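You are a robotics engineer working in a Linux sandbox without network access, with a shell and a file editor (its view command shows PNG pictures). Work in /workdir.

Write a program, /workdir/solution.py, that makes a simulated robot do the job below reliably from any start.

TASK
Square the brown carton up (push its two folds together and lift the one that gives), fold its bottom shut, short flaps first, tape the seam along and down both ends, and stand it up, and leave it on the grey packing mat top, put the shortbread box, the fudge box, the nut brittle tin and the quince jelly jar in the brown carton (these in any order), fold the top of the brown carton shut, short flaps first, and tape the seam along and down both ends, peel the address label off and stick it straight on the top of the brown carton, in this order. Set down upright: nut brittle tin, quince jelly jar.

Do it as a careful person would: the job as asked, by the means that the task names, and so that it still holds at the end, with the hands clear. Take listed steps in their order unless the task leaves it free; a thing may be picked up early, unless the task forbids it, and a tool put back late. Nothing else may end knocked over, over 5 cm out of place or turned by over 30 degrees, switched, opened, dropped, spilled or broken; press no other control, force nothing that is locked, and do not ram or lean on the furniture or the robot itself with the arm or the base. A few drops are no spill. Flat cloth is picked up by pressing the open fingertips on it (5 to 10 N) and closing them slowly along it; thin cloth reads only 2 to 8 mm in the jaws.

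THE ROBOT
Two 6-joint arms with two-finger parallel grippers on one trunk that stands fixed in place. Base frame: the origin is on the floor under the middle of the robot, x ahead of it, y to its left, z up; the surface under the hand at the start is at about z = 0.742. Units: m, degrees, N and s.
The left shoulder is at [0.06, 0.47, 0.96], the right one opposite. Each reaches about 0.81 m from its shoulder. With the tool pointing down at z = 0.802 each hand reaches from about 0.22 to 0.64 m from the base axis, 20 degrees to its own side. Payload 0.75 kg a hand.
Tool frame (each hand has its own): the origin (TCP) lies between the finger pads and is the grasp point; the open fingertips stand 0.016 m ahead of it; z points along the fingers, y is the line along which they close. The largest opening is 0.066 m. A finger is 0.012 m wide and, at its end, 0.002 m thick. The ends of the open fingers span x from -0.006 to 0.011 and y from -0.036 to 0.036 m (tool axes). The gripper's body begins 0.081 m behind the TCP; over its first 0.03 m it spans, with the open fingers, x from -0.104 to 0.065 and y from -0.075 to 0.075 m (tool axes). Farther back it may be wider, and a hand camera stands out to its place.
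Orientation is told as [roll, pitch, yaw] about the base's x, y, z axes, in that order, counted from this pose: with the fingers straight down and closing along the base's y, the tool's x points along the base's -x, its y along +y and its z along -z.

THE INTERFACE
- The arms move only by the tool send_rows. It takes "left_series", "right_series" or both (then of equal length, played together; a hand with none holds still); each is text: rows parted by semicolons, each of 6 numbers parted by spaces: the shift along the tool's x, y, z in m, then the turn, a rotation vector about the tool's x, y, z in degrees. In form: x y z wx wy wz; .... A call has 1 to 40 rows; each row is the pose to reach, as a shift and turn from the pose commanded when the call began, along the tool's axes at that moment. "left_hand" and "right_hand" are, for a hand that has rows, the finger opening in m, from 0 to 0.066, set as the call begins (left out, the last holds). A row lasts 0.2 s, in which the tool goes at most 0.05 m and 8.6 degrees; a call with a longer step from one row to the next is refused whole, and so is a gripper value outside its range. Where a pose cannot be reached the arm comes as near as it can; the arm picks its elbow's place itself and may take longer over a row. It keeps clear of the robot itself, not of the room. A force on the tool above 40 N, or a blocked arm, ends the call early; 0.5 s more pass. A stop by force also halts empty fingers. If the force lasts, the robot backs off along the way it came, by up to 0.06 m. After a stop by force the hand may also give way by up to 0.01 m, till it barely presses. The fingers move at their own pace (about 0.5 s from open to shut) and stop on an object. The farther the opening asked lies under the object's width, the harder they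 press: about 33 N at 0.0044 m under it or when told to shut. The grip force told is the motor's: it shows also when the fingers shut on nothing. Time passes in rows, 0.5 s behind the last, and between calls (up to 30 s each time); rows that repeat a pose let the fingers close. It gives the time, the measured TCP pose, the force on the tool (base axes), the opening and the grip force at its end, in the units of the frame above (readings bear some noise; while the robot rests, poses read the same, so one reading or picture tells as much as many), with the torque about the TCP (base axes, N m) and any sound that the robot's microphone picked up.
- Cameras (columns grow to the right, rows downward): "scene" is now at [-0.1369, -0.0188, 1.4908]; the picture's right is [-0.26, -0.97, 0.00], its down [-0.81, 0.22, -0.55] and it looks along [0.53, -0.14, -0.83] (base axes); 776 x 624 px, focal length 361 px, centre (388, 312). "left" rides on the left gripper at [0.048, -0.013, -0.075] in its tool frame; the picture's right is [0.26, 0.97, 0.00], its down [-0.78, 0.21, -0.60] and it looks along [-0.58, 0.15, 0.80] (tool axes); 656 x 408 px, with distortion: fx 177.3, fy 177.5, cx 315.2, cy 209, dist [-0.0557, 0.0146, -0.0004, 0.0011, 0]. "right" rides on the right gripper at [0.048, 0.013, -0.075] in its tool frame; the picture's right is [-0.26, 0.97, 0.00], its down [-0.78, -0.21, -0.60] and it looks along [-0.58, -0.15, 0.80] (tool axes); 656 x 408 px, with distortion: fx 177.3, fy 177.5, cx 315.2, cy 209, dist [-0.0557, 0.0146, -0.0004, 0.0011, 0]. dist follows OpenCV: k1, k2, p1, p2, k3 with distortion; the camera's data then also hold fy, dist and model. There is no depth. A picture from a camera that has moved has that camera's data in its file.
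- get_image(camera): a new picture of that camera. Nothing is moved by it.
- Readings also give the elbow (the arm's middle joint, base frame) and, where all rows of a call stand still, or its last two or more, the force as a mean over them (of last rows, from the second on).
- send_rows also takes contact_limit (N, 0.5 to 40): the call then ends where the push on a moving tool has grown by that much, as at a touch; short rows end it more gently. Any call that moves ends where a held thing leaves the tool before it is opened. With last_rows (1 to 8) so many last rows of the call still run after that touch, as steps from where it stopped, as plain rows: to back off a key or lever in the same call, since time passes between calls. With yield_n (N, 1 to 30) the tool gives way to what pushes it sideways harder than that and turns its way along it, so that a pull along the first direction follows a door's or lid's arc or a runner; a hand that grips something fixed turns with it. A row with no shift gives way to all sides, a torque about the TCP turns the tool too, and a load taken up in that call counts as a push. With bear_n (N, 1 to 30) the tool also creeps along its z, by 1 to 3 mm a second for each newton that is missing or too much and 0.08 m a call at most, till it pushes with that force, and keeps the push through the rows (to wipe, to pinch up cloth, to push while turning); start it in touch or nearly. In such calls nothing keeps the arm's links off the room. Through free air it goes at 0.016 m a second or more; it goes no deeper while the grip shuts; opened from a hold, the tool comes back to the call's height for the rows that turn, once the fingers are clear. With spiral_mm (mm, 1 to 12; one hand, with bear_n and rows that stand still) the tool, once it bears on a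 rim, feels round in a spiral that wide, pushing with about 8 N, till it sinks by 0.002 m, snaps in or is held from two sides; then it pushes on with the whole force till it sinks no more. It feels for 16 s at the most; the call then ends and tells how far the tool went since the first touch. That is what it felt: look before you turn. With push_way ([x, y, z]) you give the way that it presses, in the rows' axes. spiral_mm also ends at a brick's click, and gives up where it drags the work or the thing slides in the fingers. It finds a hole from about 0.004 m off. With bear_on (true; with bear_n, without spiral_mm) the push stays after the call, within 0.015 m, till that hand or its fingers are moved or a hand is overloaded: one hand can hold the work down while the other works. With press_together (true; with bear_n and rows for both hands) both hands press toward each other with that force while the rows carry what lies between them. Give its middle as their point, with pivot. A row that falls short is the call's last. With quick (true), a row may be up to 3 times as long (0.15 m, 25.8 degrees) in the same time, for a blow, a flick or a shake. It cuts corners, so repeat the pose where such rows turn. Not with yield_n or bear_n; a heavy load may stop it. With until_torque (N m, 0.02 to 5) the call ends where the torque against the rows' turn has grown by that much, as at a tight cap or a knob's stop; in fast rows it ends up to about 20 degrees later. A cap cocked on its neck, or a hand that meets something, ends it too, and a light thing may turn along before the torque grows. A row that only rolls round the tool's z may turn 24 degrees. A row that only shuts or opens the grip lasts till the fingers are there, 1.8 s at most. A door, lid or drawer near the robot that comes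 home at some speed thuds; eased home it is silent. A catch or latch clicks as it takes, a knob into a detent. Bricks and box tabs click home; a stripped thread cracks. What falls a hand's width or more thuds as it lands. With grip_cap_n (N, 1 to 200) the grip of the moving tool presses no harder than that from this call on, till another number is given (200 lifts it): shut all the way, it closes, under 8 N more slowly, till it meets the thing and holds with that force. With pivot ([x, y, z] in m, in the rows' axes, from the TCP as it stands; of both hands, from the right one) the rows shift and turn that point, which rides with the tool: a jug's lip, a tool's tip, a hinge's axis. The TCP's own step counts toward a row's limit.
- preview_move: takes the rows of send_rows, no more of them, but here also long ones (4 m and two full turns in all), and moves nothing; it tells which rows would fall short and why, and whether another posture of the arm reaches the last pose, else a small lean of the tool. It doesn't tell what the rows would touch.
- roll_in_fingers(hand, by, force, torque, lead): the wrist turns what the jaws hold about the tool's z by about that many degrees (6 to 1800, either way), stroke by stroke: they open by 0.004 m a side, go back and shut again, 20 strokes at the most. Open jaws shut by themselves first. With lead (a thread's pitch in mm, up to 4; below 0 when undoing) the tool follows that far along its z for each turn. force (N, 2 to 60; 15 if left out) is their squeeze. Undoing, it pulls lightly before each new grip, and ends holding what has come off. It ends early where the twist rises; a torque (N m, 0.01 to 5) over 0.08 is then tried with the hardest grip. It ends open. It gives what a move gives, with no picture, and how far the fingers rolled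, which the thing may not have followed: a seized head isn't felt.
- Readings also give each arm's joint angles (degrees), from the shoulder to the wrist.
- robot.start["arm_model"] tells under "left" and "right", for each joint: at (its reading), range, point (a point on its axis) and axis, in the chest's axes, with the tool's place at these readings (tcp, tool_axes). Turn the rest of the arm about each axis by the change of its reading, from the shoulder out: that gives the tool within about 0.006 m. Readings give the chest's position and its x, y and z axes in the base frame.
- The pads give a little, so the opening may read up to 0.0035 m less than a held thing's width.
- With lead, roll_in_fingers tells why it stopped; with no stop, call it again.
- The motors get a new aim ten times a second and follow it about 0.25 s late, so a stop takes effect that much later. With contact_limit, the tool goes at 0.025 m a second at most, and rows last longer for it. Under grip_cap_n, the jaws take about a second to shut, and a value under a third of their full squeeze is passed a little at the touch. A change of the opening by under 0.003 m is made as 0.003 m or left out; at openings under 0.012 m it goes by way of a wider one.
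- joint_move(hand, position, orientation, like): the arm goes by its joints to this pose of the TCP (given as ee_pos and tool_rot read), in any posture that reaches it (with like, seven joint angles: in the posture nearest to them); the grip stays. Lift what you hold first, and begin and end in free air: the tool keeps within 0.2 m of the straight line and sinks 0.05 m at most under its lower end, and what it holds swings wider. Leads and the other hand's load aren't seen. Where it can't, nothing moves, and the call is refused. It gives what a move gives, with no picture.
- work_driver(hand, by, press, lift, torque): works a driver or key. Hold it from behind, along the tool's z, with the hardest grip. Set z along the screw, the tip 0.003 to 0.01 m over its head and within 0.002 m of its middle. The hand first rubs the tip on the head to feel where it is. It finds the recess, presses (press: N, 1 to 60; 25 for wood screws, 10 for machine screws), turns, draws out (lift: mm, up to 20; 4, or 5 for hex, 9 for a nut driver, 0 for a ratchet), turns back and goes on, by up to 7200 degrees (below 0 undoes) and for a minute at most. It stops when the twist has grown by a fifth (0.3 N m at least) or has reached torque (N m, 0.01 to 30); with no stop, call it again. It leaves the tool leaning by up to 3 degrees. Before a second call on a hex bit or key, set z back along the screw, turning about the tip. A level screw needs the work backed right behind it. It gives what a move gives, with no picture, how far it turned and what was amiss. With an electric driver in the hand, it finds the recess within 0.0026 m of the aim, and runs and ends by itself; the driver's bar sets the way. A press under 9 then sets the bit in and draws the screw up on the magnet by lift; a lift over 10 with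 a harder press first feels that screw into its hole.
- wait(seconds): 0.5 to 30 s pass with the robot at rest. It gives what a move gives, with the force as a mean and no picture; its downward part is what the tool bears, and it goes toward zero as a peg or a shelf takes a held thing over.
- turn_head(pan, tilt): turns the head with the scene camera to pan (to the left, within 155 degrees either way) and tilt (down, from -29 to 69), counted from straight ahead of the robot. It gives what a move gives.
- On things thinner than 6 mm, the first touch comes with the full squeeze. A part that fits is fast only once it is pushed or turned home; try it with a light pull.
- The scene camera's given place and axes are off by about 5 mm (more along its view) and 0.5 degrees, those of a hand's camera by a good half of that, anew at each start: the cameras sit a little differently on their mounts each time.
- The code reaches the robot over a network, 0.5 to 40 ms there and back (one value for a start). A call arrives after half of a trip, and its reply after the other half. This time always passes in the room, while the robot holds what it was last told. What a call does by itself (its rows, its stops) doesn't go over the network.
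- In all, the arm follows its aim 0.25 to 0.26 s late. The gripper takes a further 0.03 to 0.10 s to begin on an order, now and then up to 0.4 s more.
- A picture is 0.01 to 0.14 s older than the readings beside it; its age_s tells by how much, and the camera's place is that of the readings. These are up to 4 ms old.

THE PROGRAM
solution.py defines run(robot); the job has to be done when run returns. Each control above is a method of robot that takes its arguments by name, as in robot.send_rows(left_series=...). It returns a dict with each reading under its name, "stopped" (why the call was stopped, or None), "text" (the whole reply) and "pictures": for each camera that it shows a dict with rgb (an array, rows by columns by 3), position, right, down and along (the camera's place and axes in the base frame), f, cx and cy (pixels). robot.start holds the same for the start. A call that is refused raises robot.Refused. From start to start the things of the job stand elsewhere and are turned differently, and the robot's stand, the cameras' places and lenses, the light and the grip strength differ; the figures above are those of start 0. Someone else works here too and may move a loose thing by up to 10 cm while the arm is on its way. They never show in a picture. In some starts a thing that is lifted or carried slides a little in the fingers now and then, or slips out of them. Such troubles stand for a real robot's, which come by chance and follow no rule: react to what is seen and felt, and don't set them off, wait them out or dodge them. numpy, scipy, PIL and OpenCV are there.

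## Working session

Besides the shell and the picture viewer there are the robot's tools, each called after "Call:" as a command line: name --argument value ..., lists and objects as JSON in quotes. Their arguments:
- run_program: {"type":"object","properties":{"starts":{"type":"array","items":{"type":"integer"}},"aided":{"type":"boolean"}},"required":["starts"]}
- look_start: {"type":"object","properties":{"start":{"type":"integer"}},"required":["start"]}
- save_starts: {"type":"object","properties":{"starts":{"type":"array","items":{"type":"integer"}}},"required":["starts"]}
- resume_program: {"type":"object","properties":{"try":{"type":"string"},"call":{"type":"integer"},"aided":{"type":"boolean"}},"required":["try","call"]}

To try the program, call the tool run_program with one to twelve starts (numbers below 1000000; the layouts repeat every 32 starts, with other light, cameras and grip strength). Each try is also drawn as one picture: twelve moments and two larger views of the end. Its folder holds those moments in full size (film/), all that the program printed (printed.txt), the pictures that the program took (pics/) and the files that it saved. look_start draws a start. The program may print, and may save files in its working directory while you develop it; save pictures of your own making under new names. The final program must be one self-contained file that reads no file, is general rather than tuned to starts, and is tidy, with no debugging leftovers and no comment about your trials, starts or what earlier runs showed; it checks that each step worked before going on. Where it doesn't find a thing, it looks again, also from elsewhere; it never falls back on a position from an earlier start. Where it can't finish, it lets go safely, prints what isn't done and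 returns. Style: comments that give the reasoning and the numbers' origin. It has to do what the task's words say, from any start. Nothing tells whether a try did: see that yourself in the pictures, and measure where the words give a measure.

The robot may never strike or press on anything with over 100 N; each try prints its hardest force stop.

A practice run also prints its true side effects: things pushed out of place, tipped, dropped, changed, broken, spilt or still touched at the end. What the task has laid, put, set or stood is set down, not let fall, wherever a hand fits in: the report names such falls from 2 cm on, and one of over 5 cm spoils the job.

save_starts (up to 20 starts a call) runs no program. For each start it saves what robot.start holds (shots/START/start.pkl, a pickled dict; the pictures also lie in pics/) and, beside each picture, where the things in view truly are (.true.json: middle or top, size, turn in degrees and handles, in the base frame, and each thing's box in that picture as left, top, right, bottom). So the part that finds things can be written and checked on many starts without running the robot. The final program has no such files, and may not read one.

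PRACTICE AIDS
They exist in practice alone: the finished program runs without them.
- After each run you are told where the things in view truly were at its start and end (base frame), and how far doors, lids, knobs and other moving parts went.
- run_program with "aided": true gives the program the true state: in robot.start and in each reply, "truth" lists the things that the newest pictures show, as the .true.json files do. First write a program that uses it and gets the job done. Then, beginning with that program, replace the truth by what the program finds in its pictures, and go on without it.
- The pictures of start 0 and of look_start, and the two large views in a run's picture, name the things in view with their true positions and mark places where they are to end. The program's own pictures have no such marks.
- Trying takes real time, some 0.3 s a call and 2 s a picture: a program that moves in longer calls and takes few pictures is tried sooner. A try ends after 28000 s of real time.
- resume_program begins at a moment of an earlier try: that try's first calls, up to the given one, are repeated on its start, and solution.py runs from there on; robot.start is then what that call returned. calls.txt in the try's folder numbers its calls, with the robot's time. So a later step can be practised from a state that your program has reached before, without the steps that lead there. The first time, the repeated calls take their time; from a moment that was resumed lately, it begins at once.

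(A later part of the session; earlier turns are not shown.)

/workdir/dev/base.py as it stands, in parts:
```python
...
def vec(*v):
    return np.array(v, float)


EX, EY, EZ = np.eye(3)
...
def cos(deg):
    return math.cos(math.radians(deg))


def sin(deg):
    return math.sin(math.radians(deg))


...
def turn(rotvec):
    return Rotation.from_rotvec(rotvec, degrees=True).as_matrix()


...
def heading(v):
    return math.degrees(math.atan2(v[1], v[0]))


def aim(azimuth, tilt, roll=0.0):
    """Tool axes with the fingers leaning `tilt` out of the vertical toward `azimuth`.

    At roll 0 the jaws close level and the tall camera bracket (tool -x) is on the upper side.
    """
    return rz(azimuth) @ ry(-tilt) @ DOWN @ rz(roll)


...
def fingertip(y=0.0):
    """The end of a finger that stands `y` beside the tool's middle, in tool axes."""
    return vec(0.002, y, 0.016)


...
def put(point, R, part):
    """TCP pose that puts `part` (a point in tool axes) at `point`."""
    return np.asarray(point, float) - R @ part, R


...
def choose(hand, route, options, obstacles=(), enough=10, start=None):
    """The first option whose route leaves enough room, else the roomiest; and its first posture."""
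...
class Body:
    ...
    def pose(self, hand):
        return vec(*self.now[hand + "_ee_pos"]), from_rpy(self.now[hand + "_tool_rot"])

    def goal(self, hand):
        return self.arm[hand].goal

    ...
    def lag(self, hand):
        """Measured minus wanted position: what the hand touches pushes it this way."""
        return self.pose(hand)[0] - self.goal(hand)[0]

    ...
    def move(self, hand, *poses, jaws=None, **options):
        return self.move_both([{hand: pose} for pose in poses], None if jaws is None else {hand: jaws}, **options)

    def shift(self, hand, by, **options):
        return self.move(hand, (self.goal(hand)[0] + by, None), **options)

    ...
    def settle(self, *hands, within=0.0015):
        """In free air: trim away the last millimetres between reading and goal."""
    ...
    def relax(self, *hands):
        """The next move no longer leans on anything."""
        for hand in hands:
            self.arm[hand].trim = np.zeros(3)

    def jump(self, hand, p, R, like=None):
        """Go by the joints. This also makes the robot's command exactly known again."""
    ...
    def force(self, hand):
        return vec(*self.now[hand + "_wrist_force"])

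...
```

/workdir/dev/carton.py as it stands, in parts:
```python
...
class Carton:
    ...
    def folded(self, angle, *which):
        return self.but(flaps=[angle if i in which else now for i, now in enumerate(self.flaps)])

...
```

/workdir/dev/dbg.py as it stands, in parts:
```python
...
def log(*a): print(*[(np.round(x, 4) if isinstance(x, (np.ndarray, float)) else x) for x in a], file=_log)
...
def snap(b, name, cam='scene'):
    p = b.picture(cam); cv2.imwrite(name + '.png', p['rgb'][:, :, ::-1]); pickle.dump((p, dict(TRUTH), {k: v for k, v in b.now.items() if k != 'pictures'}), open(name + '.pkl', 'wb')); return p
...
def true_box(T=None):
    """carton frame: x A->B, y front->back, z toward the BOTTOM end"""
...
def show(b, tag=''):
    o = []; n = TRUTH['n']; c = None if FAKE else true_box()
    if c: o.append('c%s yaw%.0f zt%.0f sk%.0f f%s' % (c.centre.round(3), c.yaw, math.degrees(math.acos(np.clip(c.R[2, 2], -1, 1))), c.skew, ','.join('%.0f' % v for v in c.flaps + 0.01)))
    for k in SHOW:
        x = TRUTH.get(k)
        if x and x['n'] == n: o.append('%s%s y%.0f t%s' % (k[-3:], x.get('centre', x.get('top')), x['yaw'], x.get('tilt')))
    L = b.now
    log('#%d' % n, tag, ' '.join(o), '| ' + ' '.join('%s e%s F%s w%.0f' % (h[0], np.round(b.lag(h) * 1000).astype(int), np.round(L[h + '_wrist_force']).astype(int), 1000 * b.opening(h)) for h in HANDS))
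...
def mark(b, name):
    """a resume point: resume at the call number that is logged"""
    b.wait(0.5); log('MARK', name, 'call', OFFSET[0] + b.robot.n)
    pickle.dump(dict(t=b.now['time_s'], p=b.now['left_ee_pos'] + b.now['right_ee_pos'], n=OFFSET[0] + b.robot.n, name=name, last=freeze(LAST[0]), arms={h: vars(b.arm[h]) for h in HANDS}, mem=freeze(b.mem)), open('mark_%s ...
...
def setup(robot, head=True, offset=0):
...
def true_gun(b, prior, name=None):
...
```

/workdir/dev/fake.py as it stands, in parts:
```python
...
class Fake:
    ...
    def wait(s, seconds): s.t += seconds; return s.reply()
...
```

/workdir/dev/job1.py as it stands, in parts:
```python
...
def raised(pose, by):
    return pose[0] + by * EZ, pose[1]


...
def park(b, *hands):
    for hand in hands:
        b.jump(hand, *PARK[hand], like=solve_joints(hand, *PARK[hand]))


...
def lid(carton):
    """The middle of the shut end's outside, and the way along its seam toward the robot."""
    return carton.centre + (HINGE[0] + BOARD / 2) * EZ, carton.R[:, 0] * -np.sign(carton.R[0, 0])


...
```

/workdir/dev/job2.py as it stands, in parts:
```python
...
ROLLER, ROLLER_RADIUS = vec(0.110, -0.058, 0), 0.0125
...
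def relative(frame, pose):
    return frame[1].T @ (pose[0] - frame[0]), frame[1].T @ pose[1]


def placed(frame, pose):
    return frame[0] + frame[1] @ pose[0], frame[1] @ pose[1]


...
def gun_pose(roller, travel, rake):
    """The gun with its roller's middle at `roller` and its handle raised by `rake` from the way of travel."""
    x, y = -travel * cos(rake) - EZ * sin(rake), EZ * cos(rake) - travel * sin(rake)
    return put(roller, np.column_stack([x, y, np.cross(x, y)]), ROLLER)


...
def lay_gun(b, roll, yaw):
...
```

```bash
cd /workdir && cat dev/job2.py dev/e11.py dev/e15.py dev/e17.py; cat mk lg dev/fake.py
```

```text
# ---------------------------------------------------------------- the tape gun
# The gun's frame: origin in the roll's middle, x toward the roller, z along the roll's axle.

ROLLER, ROLLER_RADIUS = vec(0.110, -0.058, 0), 0.0125
GUN_GRIP = vec(-0.088, -0.027, -0.006)


def relative(frame, pose):
    return frame[1].T @ (pose[0] - frame[0]), frame[1].T @ pose[1]


def placed(frame, pose):
    return frame[0] + frame[1] @ pose[0], frame[1] @ pose[1]


GUN_HOLD = (GUN_GRIP, aim(0, -17, 180))  # the tool in the gun's frame


def gun_pose(roller, travel, rake):
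    """The gun with its roller's middle at `roller` and its handle raised by `rake` from the way of travel."""
    x, y = -travel * cos(rake) - EZ * sin(rake), EZ * cos(rake) - travel * sin(rake)
    return put(roller, np.column_stack([x, y, np.cross(x, y)]), ROLLER)


def grip_handle(b, roll, yaw, reverse):
    p, R = roll + rz(yaw) @ GUN_GRIP, aim(yaw, 0, reverse)
    b.jump("right", p + 0.12 * EZ, R, like=solve_joints("right", p, R))
    b.move("right", (p + 0.06 * EZ, R), jaws=0.045)
    b.settle("right")
    b.move("right", (p, R), step=0.015)
    b.grip("right", 0.0); show(b, 'grip')


def turn_gun(b, roll, yaw, to):
    grip_handle(b, roll, yaw, 0)
    b.move("right", *[(roll + rz(a) @ GUN_GRIP, aim(a, 0)) for a in np.linspace(yaw, to, 5)], step=0.01)
    b.grip("right", 0.045)
    b.shift("right", 0.1 * EZ); show(b, 'turned')


def take_gun(b, roll, yaw):
    to = heading(roll + rz(yaw) @ GUN_GRIP - SHOULDER["right"]) + 24
    if to > yaw:
        turn_gun(b, roll, yaw, to)
        yaw = to
    grip_handle(b, roll, yaw, 180)
    b.move("right", *[(b.goal("right")[0] + (0.2 * sin(a) * EZ + 0.1 * (1 - cos(a)) * flat(yaw)), None) for a in range(15, 91, 15)], step=0.02)
    b.shift("right", 0.08 * EZ); show(b, 'up')
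    for q in ((-25, 10, 70, 0, 90, 80), (-25, 10, 85, 0, 40, 0), (-25, 10, 90, 0, -15, 0), (-25, 10, 90, 0, -85, 0), (-10, 10, 90, 0, -35, 0)):
        b.by_joints("right", vec(*q))


def lay_gun(b, roll, yaw):
    for q in ((-15, 10, 90, 0, -15, 0), (-25, 10, 85, 0, 40, 0), (-25, 10, 70, 0, 90, 80)):
        b.by_joints("right", vec(*q))
    p, R = roll + rz(yaw) @ GUN_GRIP, aim(yaw, 0, 180)
    route = [(p + 0.2 * sin(a) * EZ + 0.1 * (1 - cos(a)) * flat(yaw), R) for a in range(75, -1, -15)]
    b.jump("right", route[0][0] + 0.06 * EZ, R, like=solve_joints("right", p, R)); show(b, 'hanging')
    b.move("right", *route, step=0.015); show(b, 'down')
    b.grip("right", 0.045)
    b.shift("right", 0.1 * EZ); show(b, 'laid')


look = true_carton
PIN_AT = 0.11
def run(robot):
    b = setup(robot); m = TRUTH['grey packing mat top']['top']
    park(b, *HANDS)
    if not FAKE: b.picture('scene')
    posts = [(*TRUTH[k]['centre'][:2], 0.04, 0.80) for k in ('nut brittle tin', 'fudge box')] + [(m[0] + 0.05, m[1] - 0.29, 0.055, 0.80)]
    try:
        c = lying(m[0], m[1], -90, 2)
        if FAKE:
            i = TRUTH['brown carton inside']; c = lying(*(vec(*i['top']) + rz(i['yaw']) @ vec(0.075, 0.045, 0))[:2], i['yaw'], 2)
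        c = look(b, c); show(b, 'flat')
        c = drag_flat(b, c, lying(0.50, m[1] + 0.0, -100 if m[1] > -0.2 else -112, 2), posts); park(b, *HANDS); c = look(b, c); show(b, 'A')
        c = look(b, open_flat(b, c, posts)); show(b, 'B')
        c = carry_by_flap(b, c, 2, on_end(0.42, min(m[1] + 0.02, -0.08), -100, 50), posts, 0.03); park(b, 'right'); c = look(b, c); show(b, 'C')
        c = push_folds(b, c, 5); park(b, *HANDS); c = look(b, c); show(b, 'D')
        c = fold_short_flaps(b, c, 3); park(b, *HANDS); c = look(b, c); show(b, 'E'); snap(b, 'E')
    except Stuck as e: log('STUCK', e)


look = true_carton
def run(robot):
    b = setup(robot, False, 167); m = (0.46, -0.16); posts = true_posts(m)
    park(b, *HANDS)
    try:
        c = look(b, on_end(0.428, -0.145, -26, 87).folded(100, 1, 3)); show(b, 'F')
        c = fold_long_flaps(b, c); park(b, *HANDS); snap(b, 'G'); c = look(b, c); show(b, 'G'); b.mem['c'] = c; mark(b, 'G')
        g = TRUTH['red tape gun']; take_gun(b, vec(*g['centre']) + rz(g['yaw']) @ vec(0.0305, 0.009, 0), g['yaw']); mark(b, 'gun')
        hold_shut(b, c, 0.06); snap(b, 'held'); snap(b, 'held_l', 'left')
        c = look(b, c); top, t = lid(c); hold = [GUN_HOLD]
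        def at(s, z, rake): return placed(gun_pose(top + s * t + z * EZ, t, rake), hold[0])
        def measure(name=None):
            tool_now = b.pose('right'); g = true_gun(b, placed(tool_now, relative(hold[0], (np.zeros(3), np.eye(3)))), name); hold[0] = relative(g, tool_now)
            r = g[0] + g[1] @ ROLLER - top; show(b, 'roller s%.4f side%.4f z%.4f rake %.0f' % (r @ t, r @ np.cross(EZ, t), r[2], math.degrees(math.atan2(-g[1][2, 0], -g[1][:, 0] @ t))))
        e = 0.114 + ROLLER_RADIUS
        def tape(): return [at(-e - 0.04, 0.04, 100), at(-e - 0.02, -0.05, 105), at(-e, -0.05, 105), at(-e, 0, 105), at(-0.114, 0.012, 85), at(-0.08, 0.012, 60), at(0.114, 0.012, 40), at(e, 0, 25), at(e, -0.05, 25)]
        _, q = choose('right', tape, [()], [c.folded(90, 0, 1, 2, 3)])
        b.jump('right', *tape()[0], like=q); b.move('right', tape()[0]); b.settle('right'); measure()
        b.move('right', tape()[1]); b.settle('right'); measure(); b.move('right', tape()[1]); b.settle('right'); measure('t0')
        b.mem.update(c=c, hold=hold[0]); mark(b, 'ready')
        for k, w in enumerate([(-e - 0.004, -0.05, 105), (-e + 0.008, -0.05, 105), (-e + 0.015, -0.05, 105)] + [(-e + 0.015, z, 105) for z in (-0.04, -0.03, -0.02, -0.01)] + [(-e + 0.012, 0, 105), (-0.112, 0.003, 100), (-0.10, 0.002, 95), (-0.085, 0.002, 90), (-0.07, 0.002, 85), (-0.055, 0.002, 80), (-0.04, 0.002, 75), (-0.02, 0.002, 75)]):
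            b.move('right', at(*w), step=0.006, swing=3); measure('u%d' % k if k in (2, 8, 11, 14) else None)
        b.mem.update(c=c, hold=hold[0]); mark(b, 'mid')
    except Stuck as e: log('STUCK', e)


look = true_carton
def run(robot):
    b = setup(robot, False); c = b.mem['c']; hold = [b.mem['hold']]; top, t = lid(c); e = 0.114 + ROLLER_RADIUS; left = np.cross(t, EZ)
    def at(s, z, rake): return placed(gun_pose(top + s * t + z * EZ, t, rake), hold[0])
    def measure(name=None):
        tool_now = b.pose('right'); g = true_gun(b, placed(tool_now, relative(hold[0], (np.zeros(3), np.eye(3)))), name); hold[0] = relative(g, tool_now)
        r = g[0] + g[1] @ ROLLER - top; show(b, 's%.3f y%.3f z%.3f rake %.0f lean %.0f skew %.0f' % (r @ t, r @ left, r[2], math.degrees(math.atan2(-g[1][2, 0], -g[1][:, 0] @ t)), math.degrees(g[1][2, 2]), math.degrees(g[1][:, 2] @ t)))
    def go(*ws):
        for w in ws: b.move('right', at(*w), step=0.006, swing=3); b.wait(0.6); measure()
    try:
        b.shift('left', -0.008 * EZ)
        go((-e - 0.01, -0.055, 118), (-e + 0.015, -0.055, 118), *[(-e + 0.025, z, 118) for z in (-0.055, -0.035, -0.015)], (-e + 0.015, 0, 110), (-0.114, 0, 92))
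        go(*[(s, -0.008, 90) for s in (-0.095, -0.07, -0.045)], (-0.04, 0.005, 60))
        b.relax('left'); b.move('left', raised(backed(b.goal('left'), 0.06), 0.02), step=0.01); show(b, 'left off')
        def hold_the_lid(turned, tilt, roll):
            R = aim(heading(t) + 180 - turned, tilt, roll)
            return [put(top - 0.01 * t + 0.062 * left + z * EZ, R, fingertip()) for z in (0.08, 0.02, 0, -0.008, -0.008)]
        option, q = choose('left', hold_the_lid, product((60, 52, 45), (55, 45), (180, 0)), [c.folded(90, 0, 1, 2, 3)], 12)
        route = hold_the_lid(*option); b.jump('left', *route[0], like=q); b.move('left', route[1], jaws=0.0); b.settle('left'); b.move('left', route[3], step=0.005); b.shift('left', -0.008 * EZ); show(b, 'pressed')
        go(*[(s, 0.009, 60) for s in (-0.02, 0.0, 0.02)], (0.03, 0.004, 25), (0.07, 0.004, 25), (0.11, 0.004, 20))
        b.mem.update(hold=hold[0]); mark(b, 'late')
        go((e - 0.012, -0.003, 10), *[(e - 0.022, z, 5) for z in (-0.015, -0.035, -0.055)])
        b.mem.update(hold=hold[0]); mark(b, 'end')
        go(*[(e - 0.012, -0.055, r) for r in (25, 45, 60, 75)], (e + 0.04, -0.03, 75), (e + 0.04, 0.06, 75))
        snap(b, 'off'); b.relax('left'); b.shift('left', 0.06 * EZ); park(b, 'left')
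        lay_gun(b, vec(0.508, -0.451, 0.769), 22); snap(b, 'done')
        b.jump('right', vec(0.59, -0.30, 0.93), aim(90, 0), like=vec(18, 46, 44, 0, 91, -72)); snap(b, 'far', 'right')
    except Stuck as e: log('STUCK', e)
#!/bin/bash
cd /workdir; f=""; for x in "$@"; do f="$f dev/$x.py"; done; cat dev/base.py dev/carton.py dev/dbg.py $f > solution.py; python3 -m py_compile solution.py
#!/bin/bash
# print the logs of the newest run (all its starts)
cd /workdir; n=$(ls runs | tail -1 | cut -d_ -f1); for r in runs/${n}_*; do echo "== $r"; tail -${1:-60} $r/log.txt | sed -E 's/([^0-9])0\./\1./g; s/\[ +/[/g; s/ +\]/]/g; s/ +/ /g' | cut -c1-${2:-190}; done
"""dry run: python3 dev/fake.py START  (ideal arms, static world, table stops the fingertips)"""
import sys, os, json, pickle, runpy, glob, traceback
sys.path.insert(0, '/workdir/dev')
from base import *
N = int(sys.argv[1]); os.environ['FAKE'] = str(N); os.makedirs('/workdir/tmp/fake', exist_ok=True); os.chdir('/workdir/tmp/fake')
S = pickle.load(open(f'/workdir/shots/{N % 32}/start.pkl', 'rb'))
things = {}
for f in glob.glob(f'/workdir/shots/{N % 32}/pics/*.true.json'):
    for t in json.load(open(f))['things']: things[t['name']] = t
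m = things['grey packing mat top']['top']
things.setdefault('red tape gun', dict(name='red tape gun', centre=[m[0] + 0.019, m[1] - 0.303, 0.769], yaw=5.0, tilt=0, handles=[[m[0] - 0.073, m[1] - 0.328, 0.769]]))
class Fake:
    class Refused(Exception): pass
    def __init__(s):
        s.start = dict(S, truth=list(things.values())); s.t = 0; s.n = 0
        s.cmd = {h: (vec(*S[h + '_ee_pos']), from_rpy(S[h + '_tool_rot'])) for h in HANDS}
        s.q = {h: np.delete(S[h + '_joint angles'], 2) for h in HANDS}; s.w = {h: 0.066 for h in HANDS}; s.way = {h: np.zeros(6) for h in HANDS}
    def reply(s):
        r = dict(S, stopped=None, text='', time_s=s.t, truth=list(things.values())); s.n += 1
        for h in HANDS:
            q = s.q[h] + joint_lag(h, s.q[h], s.way[h]); p, R = links(h, q)[2:]
            low = min((p + R @ vec(0.002, y, 0.016))[2] for y in (-s.w[h] / 2 - .002, s.w[h] / 2 + .002)); p = p + EZ * max(0, 0.743 - low)
            r.update({h + '_ee_pos': list(p), h + '_tool_rot': list(to_rpy(R)), h + '_opening': s.w[h], h + '_joint angles': list(np.insert(q, 2, 0))})
        return r
    def send_rows(s, **k):
        for h in HANDS:
            if h + '_series' in k:
                p0, R0 = s.cmd[h]; rows = k[h + '_series'].split(';'); s.w[h] = k.get(h + '_hand', s.w[h])
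                for row in rows:
                    v = vec(*map(float, row.split())); s.cmd[h] = (p0 + R0 @ v[:3], R0 @ turn(v[3:])); q = solve_joints(h, *s.cmd[h], s.q[h])
                    if np.abs(q - s.q[h]).max() > 25: print('FAST JOINT', s.n, h, s.q[h].round(), q.round())
                    s.way[h] = np.clip(s.way[h] + (q - s.q[h]) / 0.15, -1, 1); s.q[h] = q
        s.t += 0.2 * len(rows) + 0.5; return s.reply()
    def joint_move(s, hand, position, orientation, like):
        s.cmd[hand] = (vec(*position), from_rpy(orientation)); s.q[hand] = solve_joints(hand, *s.cmd[hand], np.delete(like, 2)); s.t += 2; s.way[hand] *= 0; return s.reply()
    def get_image(s, camera): return dict(S, text='', stopped=None, truth=list(things.values()))
    def turn_head(s, **k): return s.reply()
    def wait(s, seconds): s.t += seconds; return s.reply()
F = Fake()
try: runpy.run_path('/workdir/solution.py')['run'](F); print('fake', N, 'ok: calls', F.n, 'time %.0f' % F.t)
except Exception: print('fake', N, 'calls', F.n, ''.join(l for l in traceback.format_exc().splitlines(True) if 'solution.py' not in l and '^^' not in l)[-900:])
```

```bash
cd /workdir && cat > dev/e17.py <<'EOF'


look = true_carton
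def run(robot):
    b = setup(robot, False); c = b.mem['c']; hold = [b.mem['hold']]; top, t = lid(c); e = 0.114 + ROLLER_RADIUS; left = np.cross(t, EZ)
    def at(s, z, rake): return placed(gun_pose(top + s * t + z * EZ, t, rake), hold[0])
    def measure(name=None):
        tool_now = b.pose('right'); g = true_gun(b, placed(tool_now, relative(hold[0], (np.zeros(3), np.eye(3)))), name); hold[0] = relative(g, tool_now)
        r = g[0] + g[1] @ ROLLER - top; show(b, 's%.3f y%.3f z%.3f rake %.0f lean %.0f skew %.0f' % (r @ t, r @ left, r[2], math.degrees(math.atan2(-g[1][2, 0], -g[1][:, 0] @ t)), math.degrees(g[1][2, 2]), math.degrees(g[1][:, 2] @ t)))
    def go(*ws):
        for w in ws: b.move('right', at(*w), step=0.006, swing=3); b.wait(0.6); measure()
    try:
        b.shift('left', -0.008 * EZ)
        go((-e - 0.01, -0.055, 118), (-e + 0.012, -0.055, 118), *[(-e + 0.018, z, 118) for z in (-0.055, -0.035, -0.015)], (-e + 0.012, 0.005, 112), (-0.116, 0.014, 95), (-0.107, 0.012, 70))
        go(*[(s, 0.002, 62) for s in (-0.103, -0.08, -0.055, -0.03)])
        snap(b, 'a')
        b.relax('left'); b.move('left', raised(b.goal('left'), 0.03), step=0.01); b.shift('left', 0.09 * left + 0.03 * EZ); show(b, 'left off')
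        go((0.0, 0.002, 55), (0.035, 0.002, 48), (0.07, 0.002, 40), (0.10, 0.002, 35))
        snap(b, 'b')
        def hold_the_lid(turned, tilt, roll):
            R = aim(heading(t) + 180 - turned, tilt, roll)
            return [b.goal('left')] + [put(top - 0.0 * t + y * left + z * EZ, R, fingertip()) for y, z in ((0.09, 0.05), (0.055, 0.02), (0.055, 0), (0.055, -0.008))]
        option, q = choose('left', hold_the_lid, product((60, 55, 50, 45), (55, 45), (180, 0)), [c.folded(90, 0, 1, 2, 3)], 10, b.arm['left'].q)
        route = hold_the_lid(*option); b.move('left', *route[1:3], jaws=0.0); b.settle('left'); b.move('left', route[4], step=0.005); b.shift('left', -0.012 * EZ); show(b, 'pressed')
        b.mem.update(hold=hold[0]); mark(b, 'late')
        go((0.116, 0.002, 28), (e - 0.008, -0.005, 22), *[(e - 0.02, z, 20) for z in (-0.015, -0.03, -0.045, -0.06)])
        snap(b, 'c')
        b.mem.update(hold=hold[0]); mark(b, 'end')
        go(*[(e - 0.012, -0.06, r) for r in (35, 50, 65)], (e + 0.04, -0.03, 65), (e + 0.04, 0.06, 65))
        snap(b, 'off'); b.relax('left'); b.shift('left', 0.06 * EZ); park(b, 'left')
        lay_gun(b, vec(0.508, -0.451, 0.769), 22); snap(b, 'done')
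        b.jump('right', vec(0.59, -0.30, 0.93), aim(90, 0), like=vec(18, 46, 44, 0, 91, -72)); snap(b, 'far', 'right')
    except Stuck as e: log('STUCK', e)
EOF
./mk job1 job2 e17 && MARK=ready python3 dev/fake.py 4 && tail -12 tmp/fake/log.txt | cut -c1-160; grep -n "hold_the" tmp/fake/log.txt
```

```text
fake 4 ok: calls 76 time 105
#54 s0.108 y0.000 z-0.020 rake 20 lean -0 skew -0  | l e[0 0 7] F[0 1 0] w0 r e[-1  1 10] F[0 0 1] w66
#56 s0.108 y0.000 z-0.035 rake 20 lean -0 skew -0  | l e[0 0 7] F[0 1 0] w0 r e[-1  1 10] F[0 0 1] w66
#58 s0.107 y-0.002 z-0.052 rake 20 lean 0 skew -0  | l e[0 0 7] F[0 1 0] w0 r e[-2  0  8] F[0 0 1] w66
MARK end call 293
#62 s0.116 y0.001 z-0.049 rake 35 lean -0 skew -0  | l e[0 0 7] F[0 1 0] w0 r e[-1  1 11] F[0 0 1] w66
#64 s0.116 y0.000 z-0.050 rake 50 lean -0 skew -0  | l e[0 0 7] F[0 1 0] w0 r e[-1  1 10] F[0 0 1] w66
#66 s0.116 y-0.002 z-0.052 rake 65 lean 0 skew -0  | l e[0 0 7] F[0 1 0] w0 r e[-2  0  8] F[0 0 1] w66
#68 s0.168 y0.000 z-0.020 rake 65 lean -0 skew 0  | l e[0 0 7] F[0 1 0] w0 r e[-1  1 10] F[0 0 1] w66
#70 s0.168 y0.000 z0.070 rake 65 lean -0 skew 0  | l e[0 0 7] F[0 1 0] w0 r e[-1  1 10] F[0 0 1] w66
#77 hanging  | l e[-1  0 -5] F[0 1 0] w0 r e[ -1   0 -10] F[0 0 1] w66
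#78 down  | l e[-1  0 -5] F[0 1 0] w0 r e[0 0 0] F[0 0 1] w66
#80 laid  | l e[-1  0 -5] F[0 1 0] w0 r e[0 0 0] F[0 0 1] w45
19:l hold_the_lid room 18 (60, 55, 180) [ 50  26  82  31  27 -40]
```

Call:
resume_program --try "035_start4" --call 233 --aided true

```text
start 4: the program ran to its end; ended at 420 s after 108 calls; force stops 0; side effects: none; picture: runs/038_start4/film.png
truly, at the start (base frame, m): grey packing mat top top [0.46, -0.16, 0.741], turned -90.0 degrees; shortbread box middle [0.419, 0.221, 0.76], turned -85.0 degrees; brown carton inside top [0.415, -0.085, 0.82], turned -90.0 degrees; fudge box middle [0.31, 0.113, 0.758], turned 94.0 degrees; nut brittle tin middle [0.491, 0.116, 0.771], turned -117.0 degrees; quince jelly jar middle [0.486, 0.243, 0.769], turned -96.0 degrees; address label middle [0.58, 0.15, 0.815], turned -90.0 degrees; brown carton left bottom flap middle [0.375, -0.05, 0.75], turned to 0.0 degrees (shut 90.0, open 0.0); brown carton front bottom flap middle [0.371, -0.085, 0.743], turned to 0.0 degrees (shut 90.0, open 0.0); brown carton back bottom flap middle [0.371, -0.235, 0.752], turned to 0.0 degrees (shut 90.0, open 0.0); brown carton left wall middle [0.46, -0.05, 0.75], turned to 2.0 degrees (shut 90.0, open 0.0); brown carton back wall middle [0.46, -0.235, 0.752], turned to 178.0 degrees (shut 90.0, open 0.0); label feeder middle [0.606, 0.15, 0.777], turned -90.0 degrees; brown carton left top flap middle [0.545, -0.05, 0.75], turned to 0.0 degrees (shut 90.0, open 0.0); brown carton front top flap middle [0.549, -0.085, 0.743], turned to 0.0 degrees (shut 90.0, open 0.0)
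truly, at the end (base frame, m): brown carton middle [0.38, -0.215, 0.868], turned -33.0 degrees; shortbread box middle [0.419, 0.221, 0.76], turned -85.0 degrees; brown carton inside top [0.422, -0.151, 0.913], turned -33.0 degrees; fudge box middle [0.31, 0.113, 0.758], turned 94.0 degrees; nut brittle tin middle [0.491, 0.116, 0.771], turned -117.0 degrees; quince jelly jar middle [0.486, 0.243, 0.769], turned -96.0 degrees; address label middle [0.58, 0.15, 0.815], turned -90.0 degrees; brown carton right wall middle [0.517, -0.213, 0.868], turned to 88.9 degrees (shut 90.0, open 0.0); brown carton right bottom flap middle [0.486, -0.192, 0.905], turned to 104.0 degrees (shut 90.0, open 0.0); brown carton right top flap middle [0.517, -0.213, 0.783], turned to 0.3 degrees (shut 90.0, open 0.0); brown carton front bottom flap middle [0.401, -0.183, 0.918], turned to 90.6 degrees (shut 90.0, open 0.0); brown carton back bottom flap middle [0.446, -0.12, 0.918], turned to 91.0 degrees (shut 90.0, open 0.0); red tape gun middle [0.485, -0.47, 0.769], turned 25.0 degrees; carton leaflet middle [0.789, -0.18, 0.873], turned -90.0 degrees; brown carton back wall middle [0.467, -0.088, 0.868], turned to 91.1 degrees (shut 90.0, open 0.0); brown carton front top flap middle [0.381, -0.215, 0.779], turned to 1.0 degrees (shut 90.0, open 0.0)
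truly, parts that move: brown carton left bottom flap turns from 90 (shut) to 0 (open) degrees: 0 at the start, 0 to 104.2 on the way, 102.3 at the end; brown carton front bottom flap turns from 90 (shut) to 0 (open) degrees: 0 at the start, 0 to 91 on the way, 90.6 at the end; brown carton back bottom flap turns from 90 (shut) to 0 (open) degrees: 0 at the start, 0 to 91 on the way, 91 at the end; brown carton left wall turns from 90 (shut) to 0 (open) degrees: 2 at the start, 2 to 88.9 on the way, 88.9 at the end; brown carton back wall turns from 90 (shut) to 0 (open) degrees: 178 at the start, 91.1 to 178 on the way, 91.1 at the end; brown carton left top flap turns from 90 (shut) to 0 (open) degrees: 0 at the start, 0 to 0 on the way, -0 at the end; brown carton front top flap turns from 90 (shut) to 0 (open) degrees: 0 at the start, 0 to 1.1 on the way, 1 at the end; brown carton right bottom flap turns from 90 (shut) to 0 (open) degrees: 104.1 at the start, 104 to 104.1 on the way, 104 at the end
```

```bash
cd /workdir && ./lg 70 200
```

```text
== runs/038_start4
resumed /workdir/runs/035_start4/mark_ready.pkl
#5 s-.137 y-.004 z-.054 rake 118 lean 1 skew -1 c[.424 -.151 .868] yaw-33 zt0 sk89 f91,104,91,102,1,0,1,0 | l e[3 -3 15] F[1 -1 20] w66 r e[-1 1 3] F[-6 -1 -2] w22
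#8 s-.127 y-.006 z-.056 rake 117 lean 1 skew 2 c[.424 -.151 .868] yaw-33 zt0 sk89 f91,104,91,102,1,0,1,0 | l e[3 -3 15] F[1 -1 20] w66 r e[4 -11 2] F[10 -1 -8] w22
#11 s-.127 y-.005 z-.058 rake 116 lean 1 skew 3 c[.424 -.151 .868] yaw-33 zt0 sk89 f91,104,91,102,1,0,1,0 | l e[3 -3 15] F[0 0 20] w66 r e[5 -14 3] F[10 -1 -9] w22
#14 s-.127 y-.008 z-.039 rake 115 lean 2 skew 2 c[.423 -.151 .868] yaw-33 zt0 sk89 f91,104,91,102,1,0,1,0 | l e[3 -3 15] F[1 0 20] w66 r e[4 -9 2] F[3 -2 -7] w22
#17 s-.125 y-.008 z-.020 rake 116 lean 1 skew 1 c[.422 -.151 .869] yaw-33 zt1 sk89 f91,104,91,102,1,0,1,0 | l e[2 -3 15] F[0 0 21] w66 r e[4 -12 1] F[3 -2 -10] w22
#20 s-.121 y-.002 z.005 rake 111 lean 2 skew 3 c[.424 -.151 .868] yaw-33 zt0 sk89 f91,104,91,102,1,0,1,0 | l e[2 -3 15] F[1 -1 21] w66 r e[2 -4 2] F[8 1 -7] w22
#23 s-.109 y-.003 z.018 rake 96 lean 1 skew -2 c[.424 -.151 .868] yaw-33 zt0 sk89 f91,104,91,102,1,0,1,0 | l e[2 -3 15] F[1 0 21] w66 r e[1 1 1] F[8 1 -6] w22
#26 s-.095 y-.001 z.018 rake 72 lean -0 skew -1 c[.424 -.151 .868] yaw-33 zt0 sk89 f91,104,91,102,1,0,1,0 | l e[2 -3 15] F[1 0 20] w66 r e[-1 2 3] F[7 2 -6] w22
#29 s-.098 y.001 z.012 rake 63 lean -0 skew -1 c[.423 -.151 .868] yaw-33 zt0 sk89 f91,104,91,102,1,0,1,0 | l e[2 -3 15] F[1 0 20] w66 r e[-1 1 9] F[6 2 -3] w22
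#32 s-.082 y.000 z.012 rake 61 lean 0 skew -1 c[.423 -.152 .868] yaw-33 zt0 sk89 f91,104,91,103,1,0,1,0 | l e[2 -3 15] F[1 1 19] w66 r e[0 0 9] F[7 2 -2] w22
#35 s-.055 y-.000 z.012 rake 62 lean -0 skew 1 c[.423 -.152 .868] yaw-33 zt0 sk89 f91,104,91,104,1,0,1,0 | l e[2 -3 15] F[0 1 20] w66 r e[0 0 10] F[5 2 -3] w22
TEXT 36 heard: rip
#38 s-.031 y-.001 z.012 rake 62 lean 0 skew 1 c[.423 -.152 .868] yaw-33 zt0 sk89 f91,104,91,104,1,0,1,0 | l e[2 -3 15] F[1 2 20] w66 r e[0 0 9] F[5 2 -3] w22
TEXT 40 heard: rip
#41 left off c[.423 -.152 .868] yaw-33 zt0 sk89 f91,104,91,104,1,0,1,0 | l e[3 2 -1] F[4 -6 -2] w66 r e[-1 0 10] F[5 2 -2] w22
TEXT 42 heard: rip
#44 s.000 y-.000 z.012 rake 55 lean 0 skew -0 c[.423 -.152 .868] yaw-33 zt0 sk89 f91,104,91,104,1,0,1,0 | l e[2 2 -1] F[5 -5 -1] w66 r e[0 1 9] F[4 2 -4] w22
#47 s.037 y-.001 z.013 rake 48 lean -0 skew 0 c[.423 -.152 .868] yaw-33 zt0 sk89 f91,104,91,103,1,0,1,0 | l e[2 2 0] F[4 -5 -2] w66 r e[-1 1 8] F[5 4 -5] w22
TEXT 48 heard: snap, rip
#50 s.069 y-.000 z.013 rake 38 lean -0 skew 0 c[.423 -.152 .868] yaw-33 zt0 sk89 f91,104,91,103,1,0,1,0 | l e[1 2 0] F[4 -4 -2] w66 r e[-2 2 5] F[1 2 1] w22
TEXT 51 heard: rip
#53 s.102 y-.000 z.012 rake 35 lean -1 skew 1 c[.423 -.152 .868] yaw-33 zt0 sk89 f91,104,91,103,1,0,1,0 | l e[1 2 1] F[3 -4 -1] w66 r e[-1 1 9] F[-1 -4 0] w22
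l hold_the_lid room 18 (60, 55, 180) [50 26 82 31 27 -40]
#59 pressed c[.423 -.152 .868] yaw-33 zt0 sk89 f91,104,91,102,1,0,1,0 | l e[3 -5 30] F[4 -4 16] w0 r e[-1 2 9] F[-1 -2 -1] w22
MARK late call 293
#63 s.122 y-.002 z.004 rake 30 lean 1 skew -0 c[.423 -.152 .868] yaw-33 zt0 sk89 f91,104,91,102,1,0,1,0 | l e[3 -6 30] F[3 -2 15] w0 r e[-1 1 6] F[-1 -6 -3] w22
#66 s.126 y-.000 z-.002 rake 24 lean 1 skew -1 c[.423 -.152 .868] yaw-33 zt0 sk89 f91,104,91,102,1,0,1,0 | l e[3 -6 30] F[2 -2 16] w0 r e[-3 2 7] F[-1 -5 -4] w22
#69 s.127 y-.001 z-.018 rake 24 lean 1 skew -1 c[.423 -.152 .868] yaw-33 zt0 sk89 f91,104,91,102,1,0,1,0 | l e[3 -6 30] F[2 -1 15] w0 r e[-12 4 7] F[-3 3 -1] w22
#72 s.127 y-.001 z-.032 rake 23 lean 1 skew -2 c[.423 -.152 .868] yaw-33 zt0 sk89 f91,104,91,102,1,0,1,0 | l e[3 -6 30] F[2 -1 15] w0 r e[-14 5 6] F[-2 3 -1] w22
TEXT 74 heard: snap, rip
#75 s.127 y-.002 z-.047 rake 23 lean 2 skew -2 c[.423 -.152 .868] yaw-33 zt0 sk89 f91,104,91,102,1,0,1,0 | l e[3 -6 30] F[1 -2 15] w0 r e[-15 5 6] F[-4 3 0] w22
#78 s.125 y-.003 z-.065 rake 23 lean 1 skew -1 c[.423 -.152 .868] yaw-33 zt0 sk89 f91,104,91,102,1,0,1,0 | l e[3 -6 30] F[0 -1 16] w0 r e[-14 4 5] F[-3 0 -1] w22
MARK end call 313
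#83 s.126 y-.005 z-.063 rake 36 lean 3 skew -1 c[.423 -.152 .868] yaw-33 zt0 sk89 f91,104,91,102,1,0,1,0 | l e[2 -6 30] F[0 0 16] w0 r e[-7 3 3] F[0 5 -9] w22
#86 s.128 y-.004 z-.062 rake 52 lean 2 skew -2 c[.423 -.152 .868] yaw-33 zt0 sk89 f91,104,91,102,1,0,1,0 | l e[2 -6 29] F[1 0 16] w0 r e[-7 3 5] F[0 6 -9] w22
#89 s.141 y-.002 z-.055 rake 67 lean 1 skew -4 c[.424 -.152 .868] yaw-33 zt0 sk89 f91,104,91,102,1,0,1,0 | l e[2 -6 29] F[1 -1 16] w0 r e[-19 10 10] F[-2 6 -6] w22
#92 s.172 y-.003 z-.027 rake 66 lean 1 skew -0 c[.424 -.152 .868] yaw-33 zt0 sk89 f91,104,91,102,1,0,1,0 | l e[2 -6 29] F[-1 1 15] w0 r e[0 2 3] F[2 0 -8] w22
TEXT 93 heard: snap
#95 s.166 y-.001 z.063 rake 65 lean 1 skew 1 c[.424 -.152 .868] yaw-33 zt0 sk89 f91,104,91,102,1,0,1,0 | l e[2 -6 29] F[0 0 16] w0 r e[0 4 2] F[0 3 -9] w22
#102 hanging c[.424 -.152 .868] yaw-33 zt0 sk89 f91,104,91,102,1,0,1,0 | l e[0 -1 -5] F[3 -2 2] w0 r e[-1 -1 -6] F[0 0 -1] w22
#103 down c[.424 -.152 .868] yaw-33 zt0 sk89 f91,104,91,102,1,0,1,0 | l e[0 -1 -5] F[2 -2 1] w0 r e[1 -1 2] F[0 -1 8] w22
#105 laid c[.424 -.152 .868] yaw-33 zt0 sk89 f91,104,91,102,1,0,1,0 | l e[0 -1 -5] F[1 -1 1] w0 r e[2 -1 2] F[0 0 -3] w45
```

```bash
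cd /workdir && cat tmp/tile.py; R=runs/038_start4; python3 tmp/tile.py 3 2.5 $R/a.png@300,170,520,370 $R/b.png@300,170,520,370 $R/c.png@300,170,520,370 $R/off.png@300,170,520,370 $R/done.png@300,170,520,370 $R/far.png@200,50,420,250
```

```text
import sys,cv2,numpy as np
# usage: tile.py cols scale files...
cols=int(sys.argv[1]); sc=float(sys.argv[2]); ims=[]
for f in sys.argv[3:]:
    crop=None
    if '@' in f: f,c=f.split('@'); crop=list(map(int,c.split(',')))
    im=cv2.imread(f)
    if crop: im=im[crop[1]:crop[3],crop[0]:crop[2]]
    im=cv2.resize(im,None,fx=sc,fy=sc,interpolation=cv2.INTER_CUBIC if sc>1 else cv2.INTER_AREA)
    cv2.putText(im,f.split('/')[-1][:-4],(3,14),0,0.5,(0,255,255),1); ims.append(im)
H=max(i.shape[0] for i in ims); W=max(i.shape[1] for i in ims)
ims=[cv2.copyMakeBorder(i,0,H-i.shape[0],0,W-i.shape[1],0) for i in ims]
while len(ims)%cols: ims.append(np.zeros_like(ims[0]))
cv2.imwrite('/workdir/tmp/m.png',np.vstack([np.hstack(ims[i:i+cols]) for i in range(0,len(ims),cols)]))
```

View /workdir/tmp/m.png

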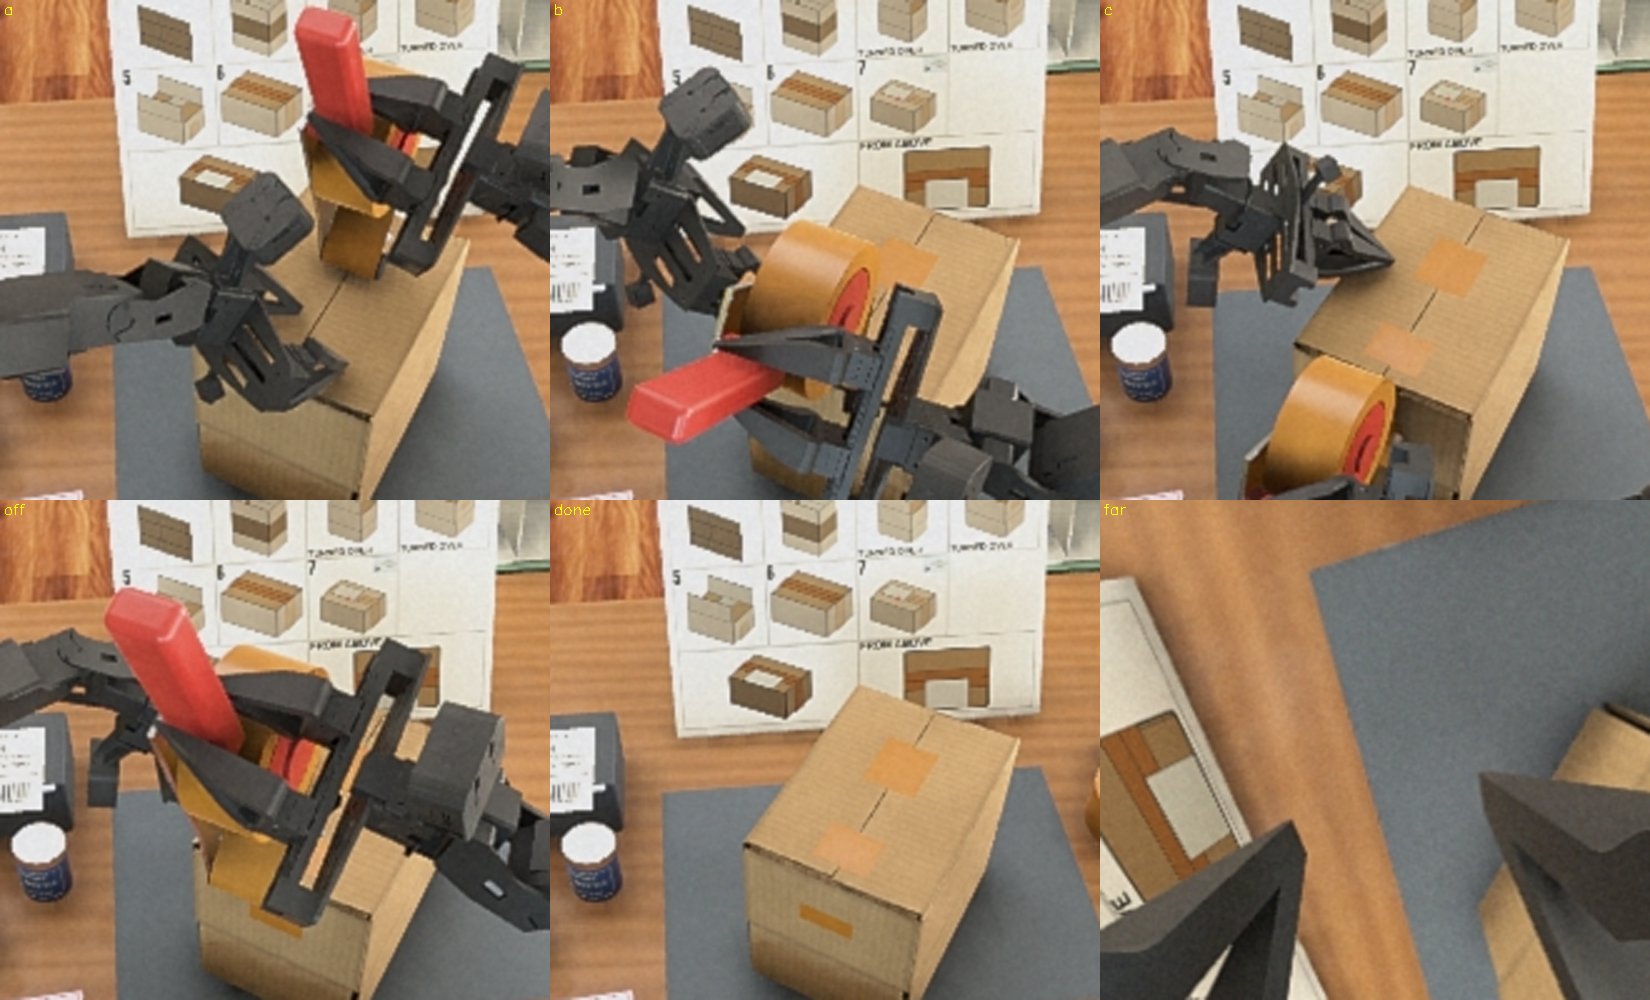

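```bash
cd /workdir
cat > dev/e17.py <<'EOF'


look = true_carton
def run(robot):
    b = setup(robot, False); c = b.mem['c']; hold = [b.mem['hold']]; top, t = lid(c); e = 0.114 + ROLLER_RADIUS; left = np.cross(t, EZ)
    V = 0 if FAKE else int(os.getcwd().split('/')[-1][:3]) % 2; D, LEAN = ((0.0, 5), (0.012, 0))[V]; log('variant', D, LEAN)
    def at(s, z, rake, n=0):
        p, R = gun_pose(top + s * t + z * EZ, t, rake)
        # lean: the roller's plate end lifts off the surface whose normal is n degrees from up toward t
        way = t * cos(n) - EZ * sin(n); normal = EZ * cos(n) + t * sin(n); k = np.sign(np.cross(way, -R[:, 2]) @ normal)
        return placed(put(top + s * t + z * EZ, turn(k * LEAN * way) @ R, ROLLER), hold[0])
    def measure(name=None):
        tool_now = b.pose('right'); g = true_gun(b, placed(tool_now, relative(hold[0], (np.zeros(3), np.eye(3)))), name); hold[0] = relative(g, tool_now)
        r = g[0] + g[1] @ ROLLER - top; log('#%d s%.3f y%.3f z%.4f rake %.0f lean %.1f skew %.1f' % (b.robot.n, r @ t, r @ left, r[2], math.degrees(math.atan2(-g[1][2, 0], -g[1][:, 0] @ t)), math.degrees(g[1][2, 2]), math.degrees(g[1][:, 2] @ t)), (1000 * b.lag('right')).round(), b.force('right').round(), '' if FAKE else true_box().centre.round(3))
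    def go(*ws):
        for w in ws: b.move('right', at(*w), step=0.006, swing=3); measure()
    try:
        b.shift('left', -0.008 * EZ)
        go((-e - 0.01, -0.055, 118, -90), *[(-e + 0.018 + D, z, 118, -90) for z in (-0.055, -0.035, -0.01)], (-e + 0.012, 0.008, 112, -60), (-0.112, 0.016, 75, -20))
        go(*[(s, 0.002 - D, 62) for s in (-0.108, -0.08, -0.055, -0.03)])
        b.relax('left'); b.move('left', raised(b.goal('left'), 0.03), step=0.01); b.shift('left', 0.09 * left + 0.03 * EZ)
        go((0.0, 0.002 - D, 55), (0.035, 0.002 - D, 48), (0.07, 0.002 - D, 40), (0.10, 0.002 - D, 35))
        R = aim(heading(t) + 180 - 60, 55, 180); route = [put(top + y * left + z * EZ, R, fingertip()) for y, z in ((0.09, 0.05), (0.055, 0.02), (0.055, -0.022))]
        b.move('left', *route[:2], jaws=0.0); b.move('left', route[2], step=0.005); show(b, 'pressed')
        go((0.112, 0.002 - D, 30), (e - 0.008, -0.003, 22, 45), *[(e - 0.02 - D, z, 20, 90) for z in (-0.012, -0.035, -0.06)])
        b.move('right', at(e + 0.01, -0.055, 30), at(e + 0.04, 0.0, 45), at(e + 0.05, 0.07, 45)); b.shift('right', -0.12 * left)
        snap(b, 'off')
    except Stuck as e: log('STUCK', e)
EOF
./mk job1 job2 e17 && MARK=ready python3 dev/fake.py 4 && tail -22 tmp/fake/log.txt | cut -c1-100
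```

```text
fake 4 ok: calls 27 time 53
resumed /workdir/runs/035_start4/mark_ready.pkl
variant 0.0 5
#4 s-0.135 y0.000 z-0.0448 rake 118 lean -0.0 skew 5.0 [-1.  1. 10.] [ 0. -0.  1.] 
#5 s-0.107 y0.000 z-0.0446 rake 118 lean -0.0 skew 5.0 [-1.  1. 10.] [ 0. -0.  1.] 
#6 s-0.106 y-0.000 z-0.0256 rake 118 lean 0.1 skew 5.0 [-2.  1.  9.] [ 0. -0.  1.] 
#7 s-0.107 y0.000 z0.0003 rake 118 lean -0.0 skew 5.0 [-1.  1. 10.] [ 0. -0.  1.] 
#8 s-0.113 y0.001 z0.0195 rake 112 lean -2.7 skew 4.3 [-1.  1. 12.] [ 0. -0.  1.] 
#9 s-0.111 y0.000 z0.0264 rake 75 lean -4.7 skew 1.7 [-1.  1. 10.] [ 0. -0.  1.] 
#10 s-0.107 y0.000 z0.0124 rake 62 lean -5.0 skew -0.0 [-1.  1. 10.] [ 0. -0.  1.] 
#11 s-0.079 y0.000 z0.0124 rake 62 lean -5.0 skew -0.0 [-1.  1. 10.] [ 0. -0.  1.] 
#12 s-0.054 y0.000 z0.0124 rake 62 lean -5.0 skew -0.0 [-1.  1. 10.] [ 0. -0.  1.] 
#13 s-0.029 y0.000 z0.0123 rake 62 lean -5.0 skew -0.0 [-1.  1. 10.] [ 0. -0.  1.] 
#16 s0.001 y0.000 z0.0123 rake 55 lean -5.0 skew -0.0 [-1.  1. 10.] [ 0. -0.  1.] 
#17 s0.036 y0.000 z0.0123 rake 48 lean -5.0 skew -0.0 [-1.  1. 10.] [ 0. -0.  1.] 
#18 s0.071 y-0.001 z0.0110 rake 40 lean -4.8 skew 0.0 [-1.  1.  9.] [ 0. -0.  1.] 
#19 s0.101 y0.000 z0.0121 rake 35 lean -5.0 skew -0.0 [-1.  1. 10.] [ 0. -0.  1.] 
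#21 pressed  | l e[0 0 0] F[0 1 0] w0 r e[-1  1 10] F[0 0 1] w66
#22 s0.113 y0.000 z0.0121 rake 30 lean -5.0 skew 0.0 [-1.  1. 10.] [ 0. -0.  1.] 
#23 s0.120 y0.000 z0.0071 rake 22 lean -3.5 skew -3.5 [-1.  1. 10.] [ 0. -0.  1.] 
#24 s0.108 y-0.000 z-0.0084 rake 20 lean 0.8 skew -5.0 [-1.  2.  3.] [ 0. -0.  1.] 
#25 s0.108 y0.000 z-0.0249 rake 20 lean -0.0 skew -5.0 [-1.  1. 10.] [ 0. -0.  1.] 
#26 s0.107 y-0.002 z-0.0517 rake 20 lean 0.3 skew -5.0 [-2. -0.  8.] [ 0. -0.  1.] 
```

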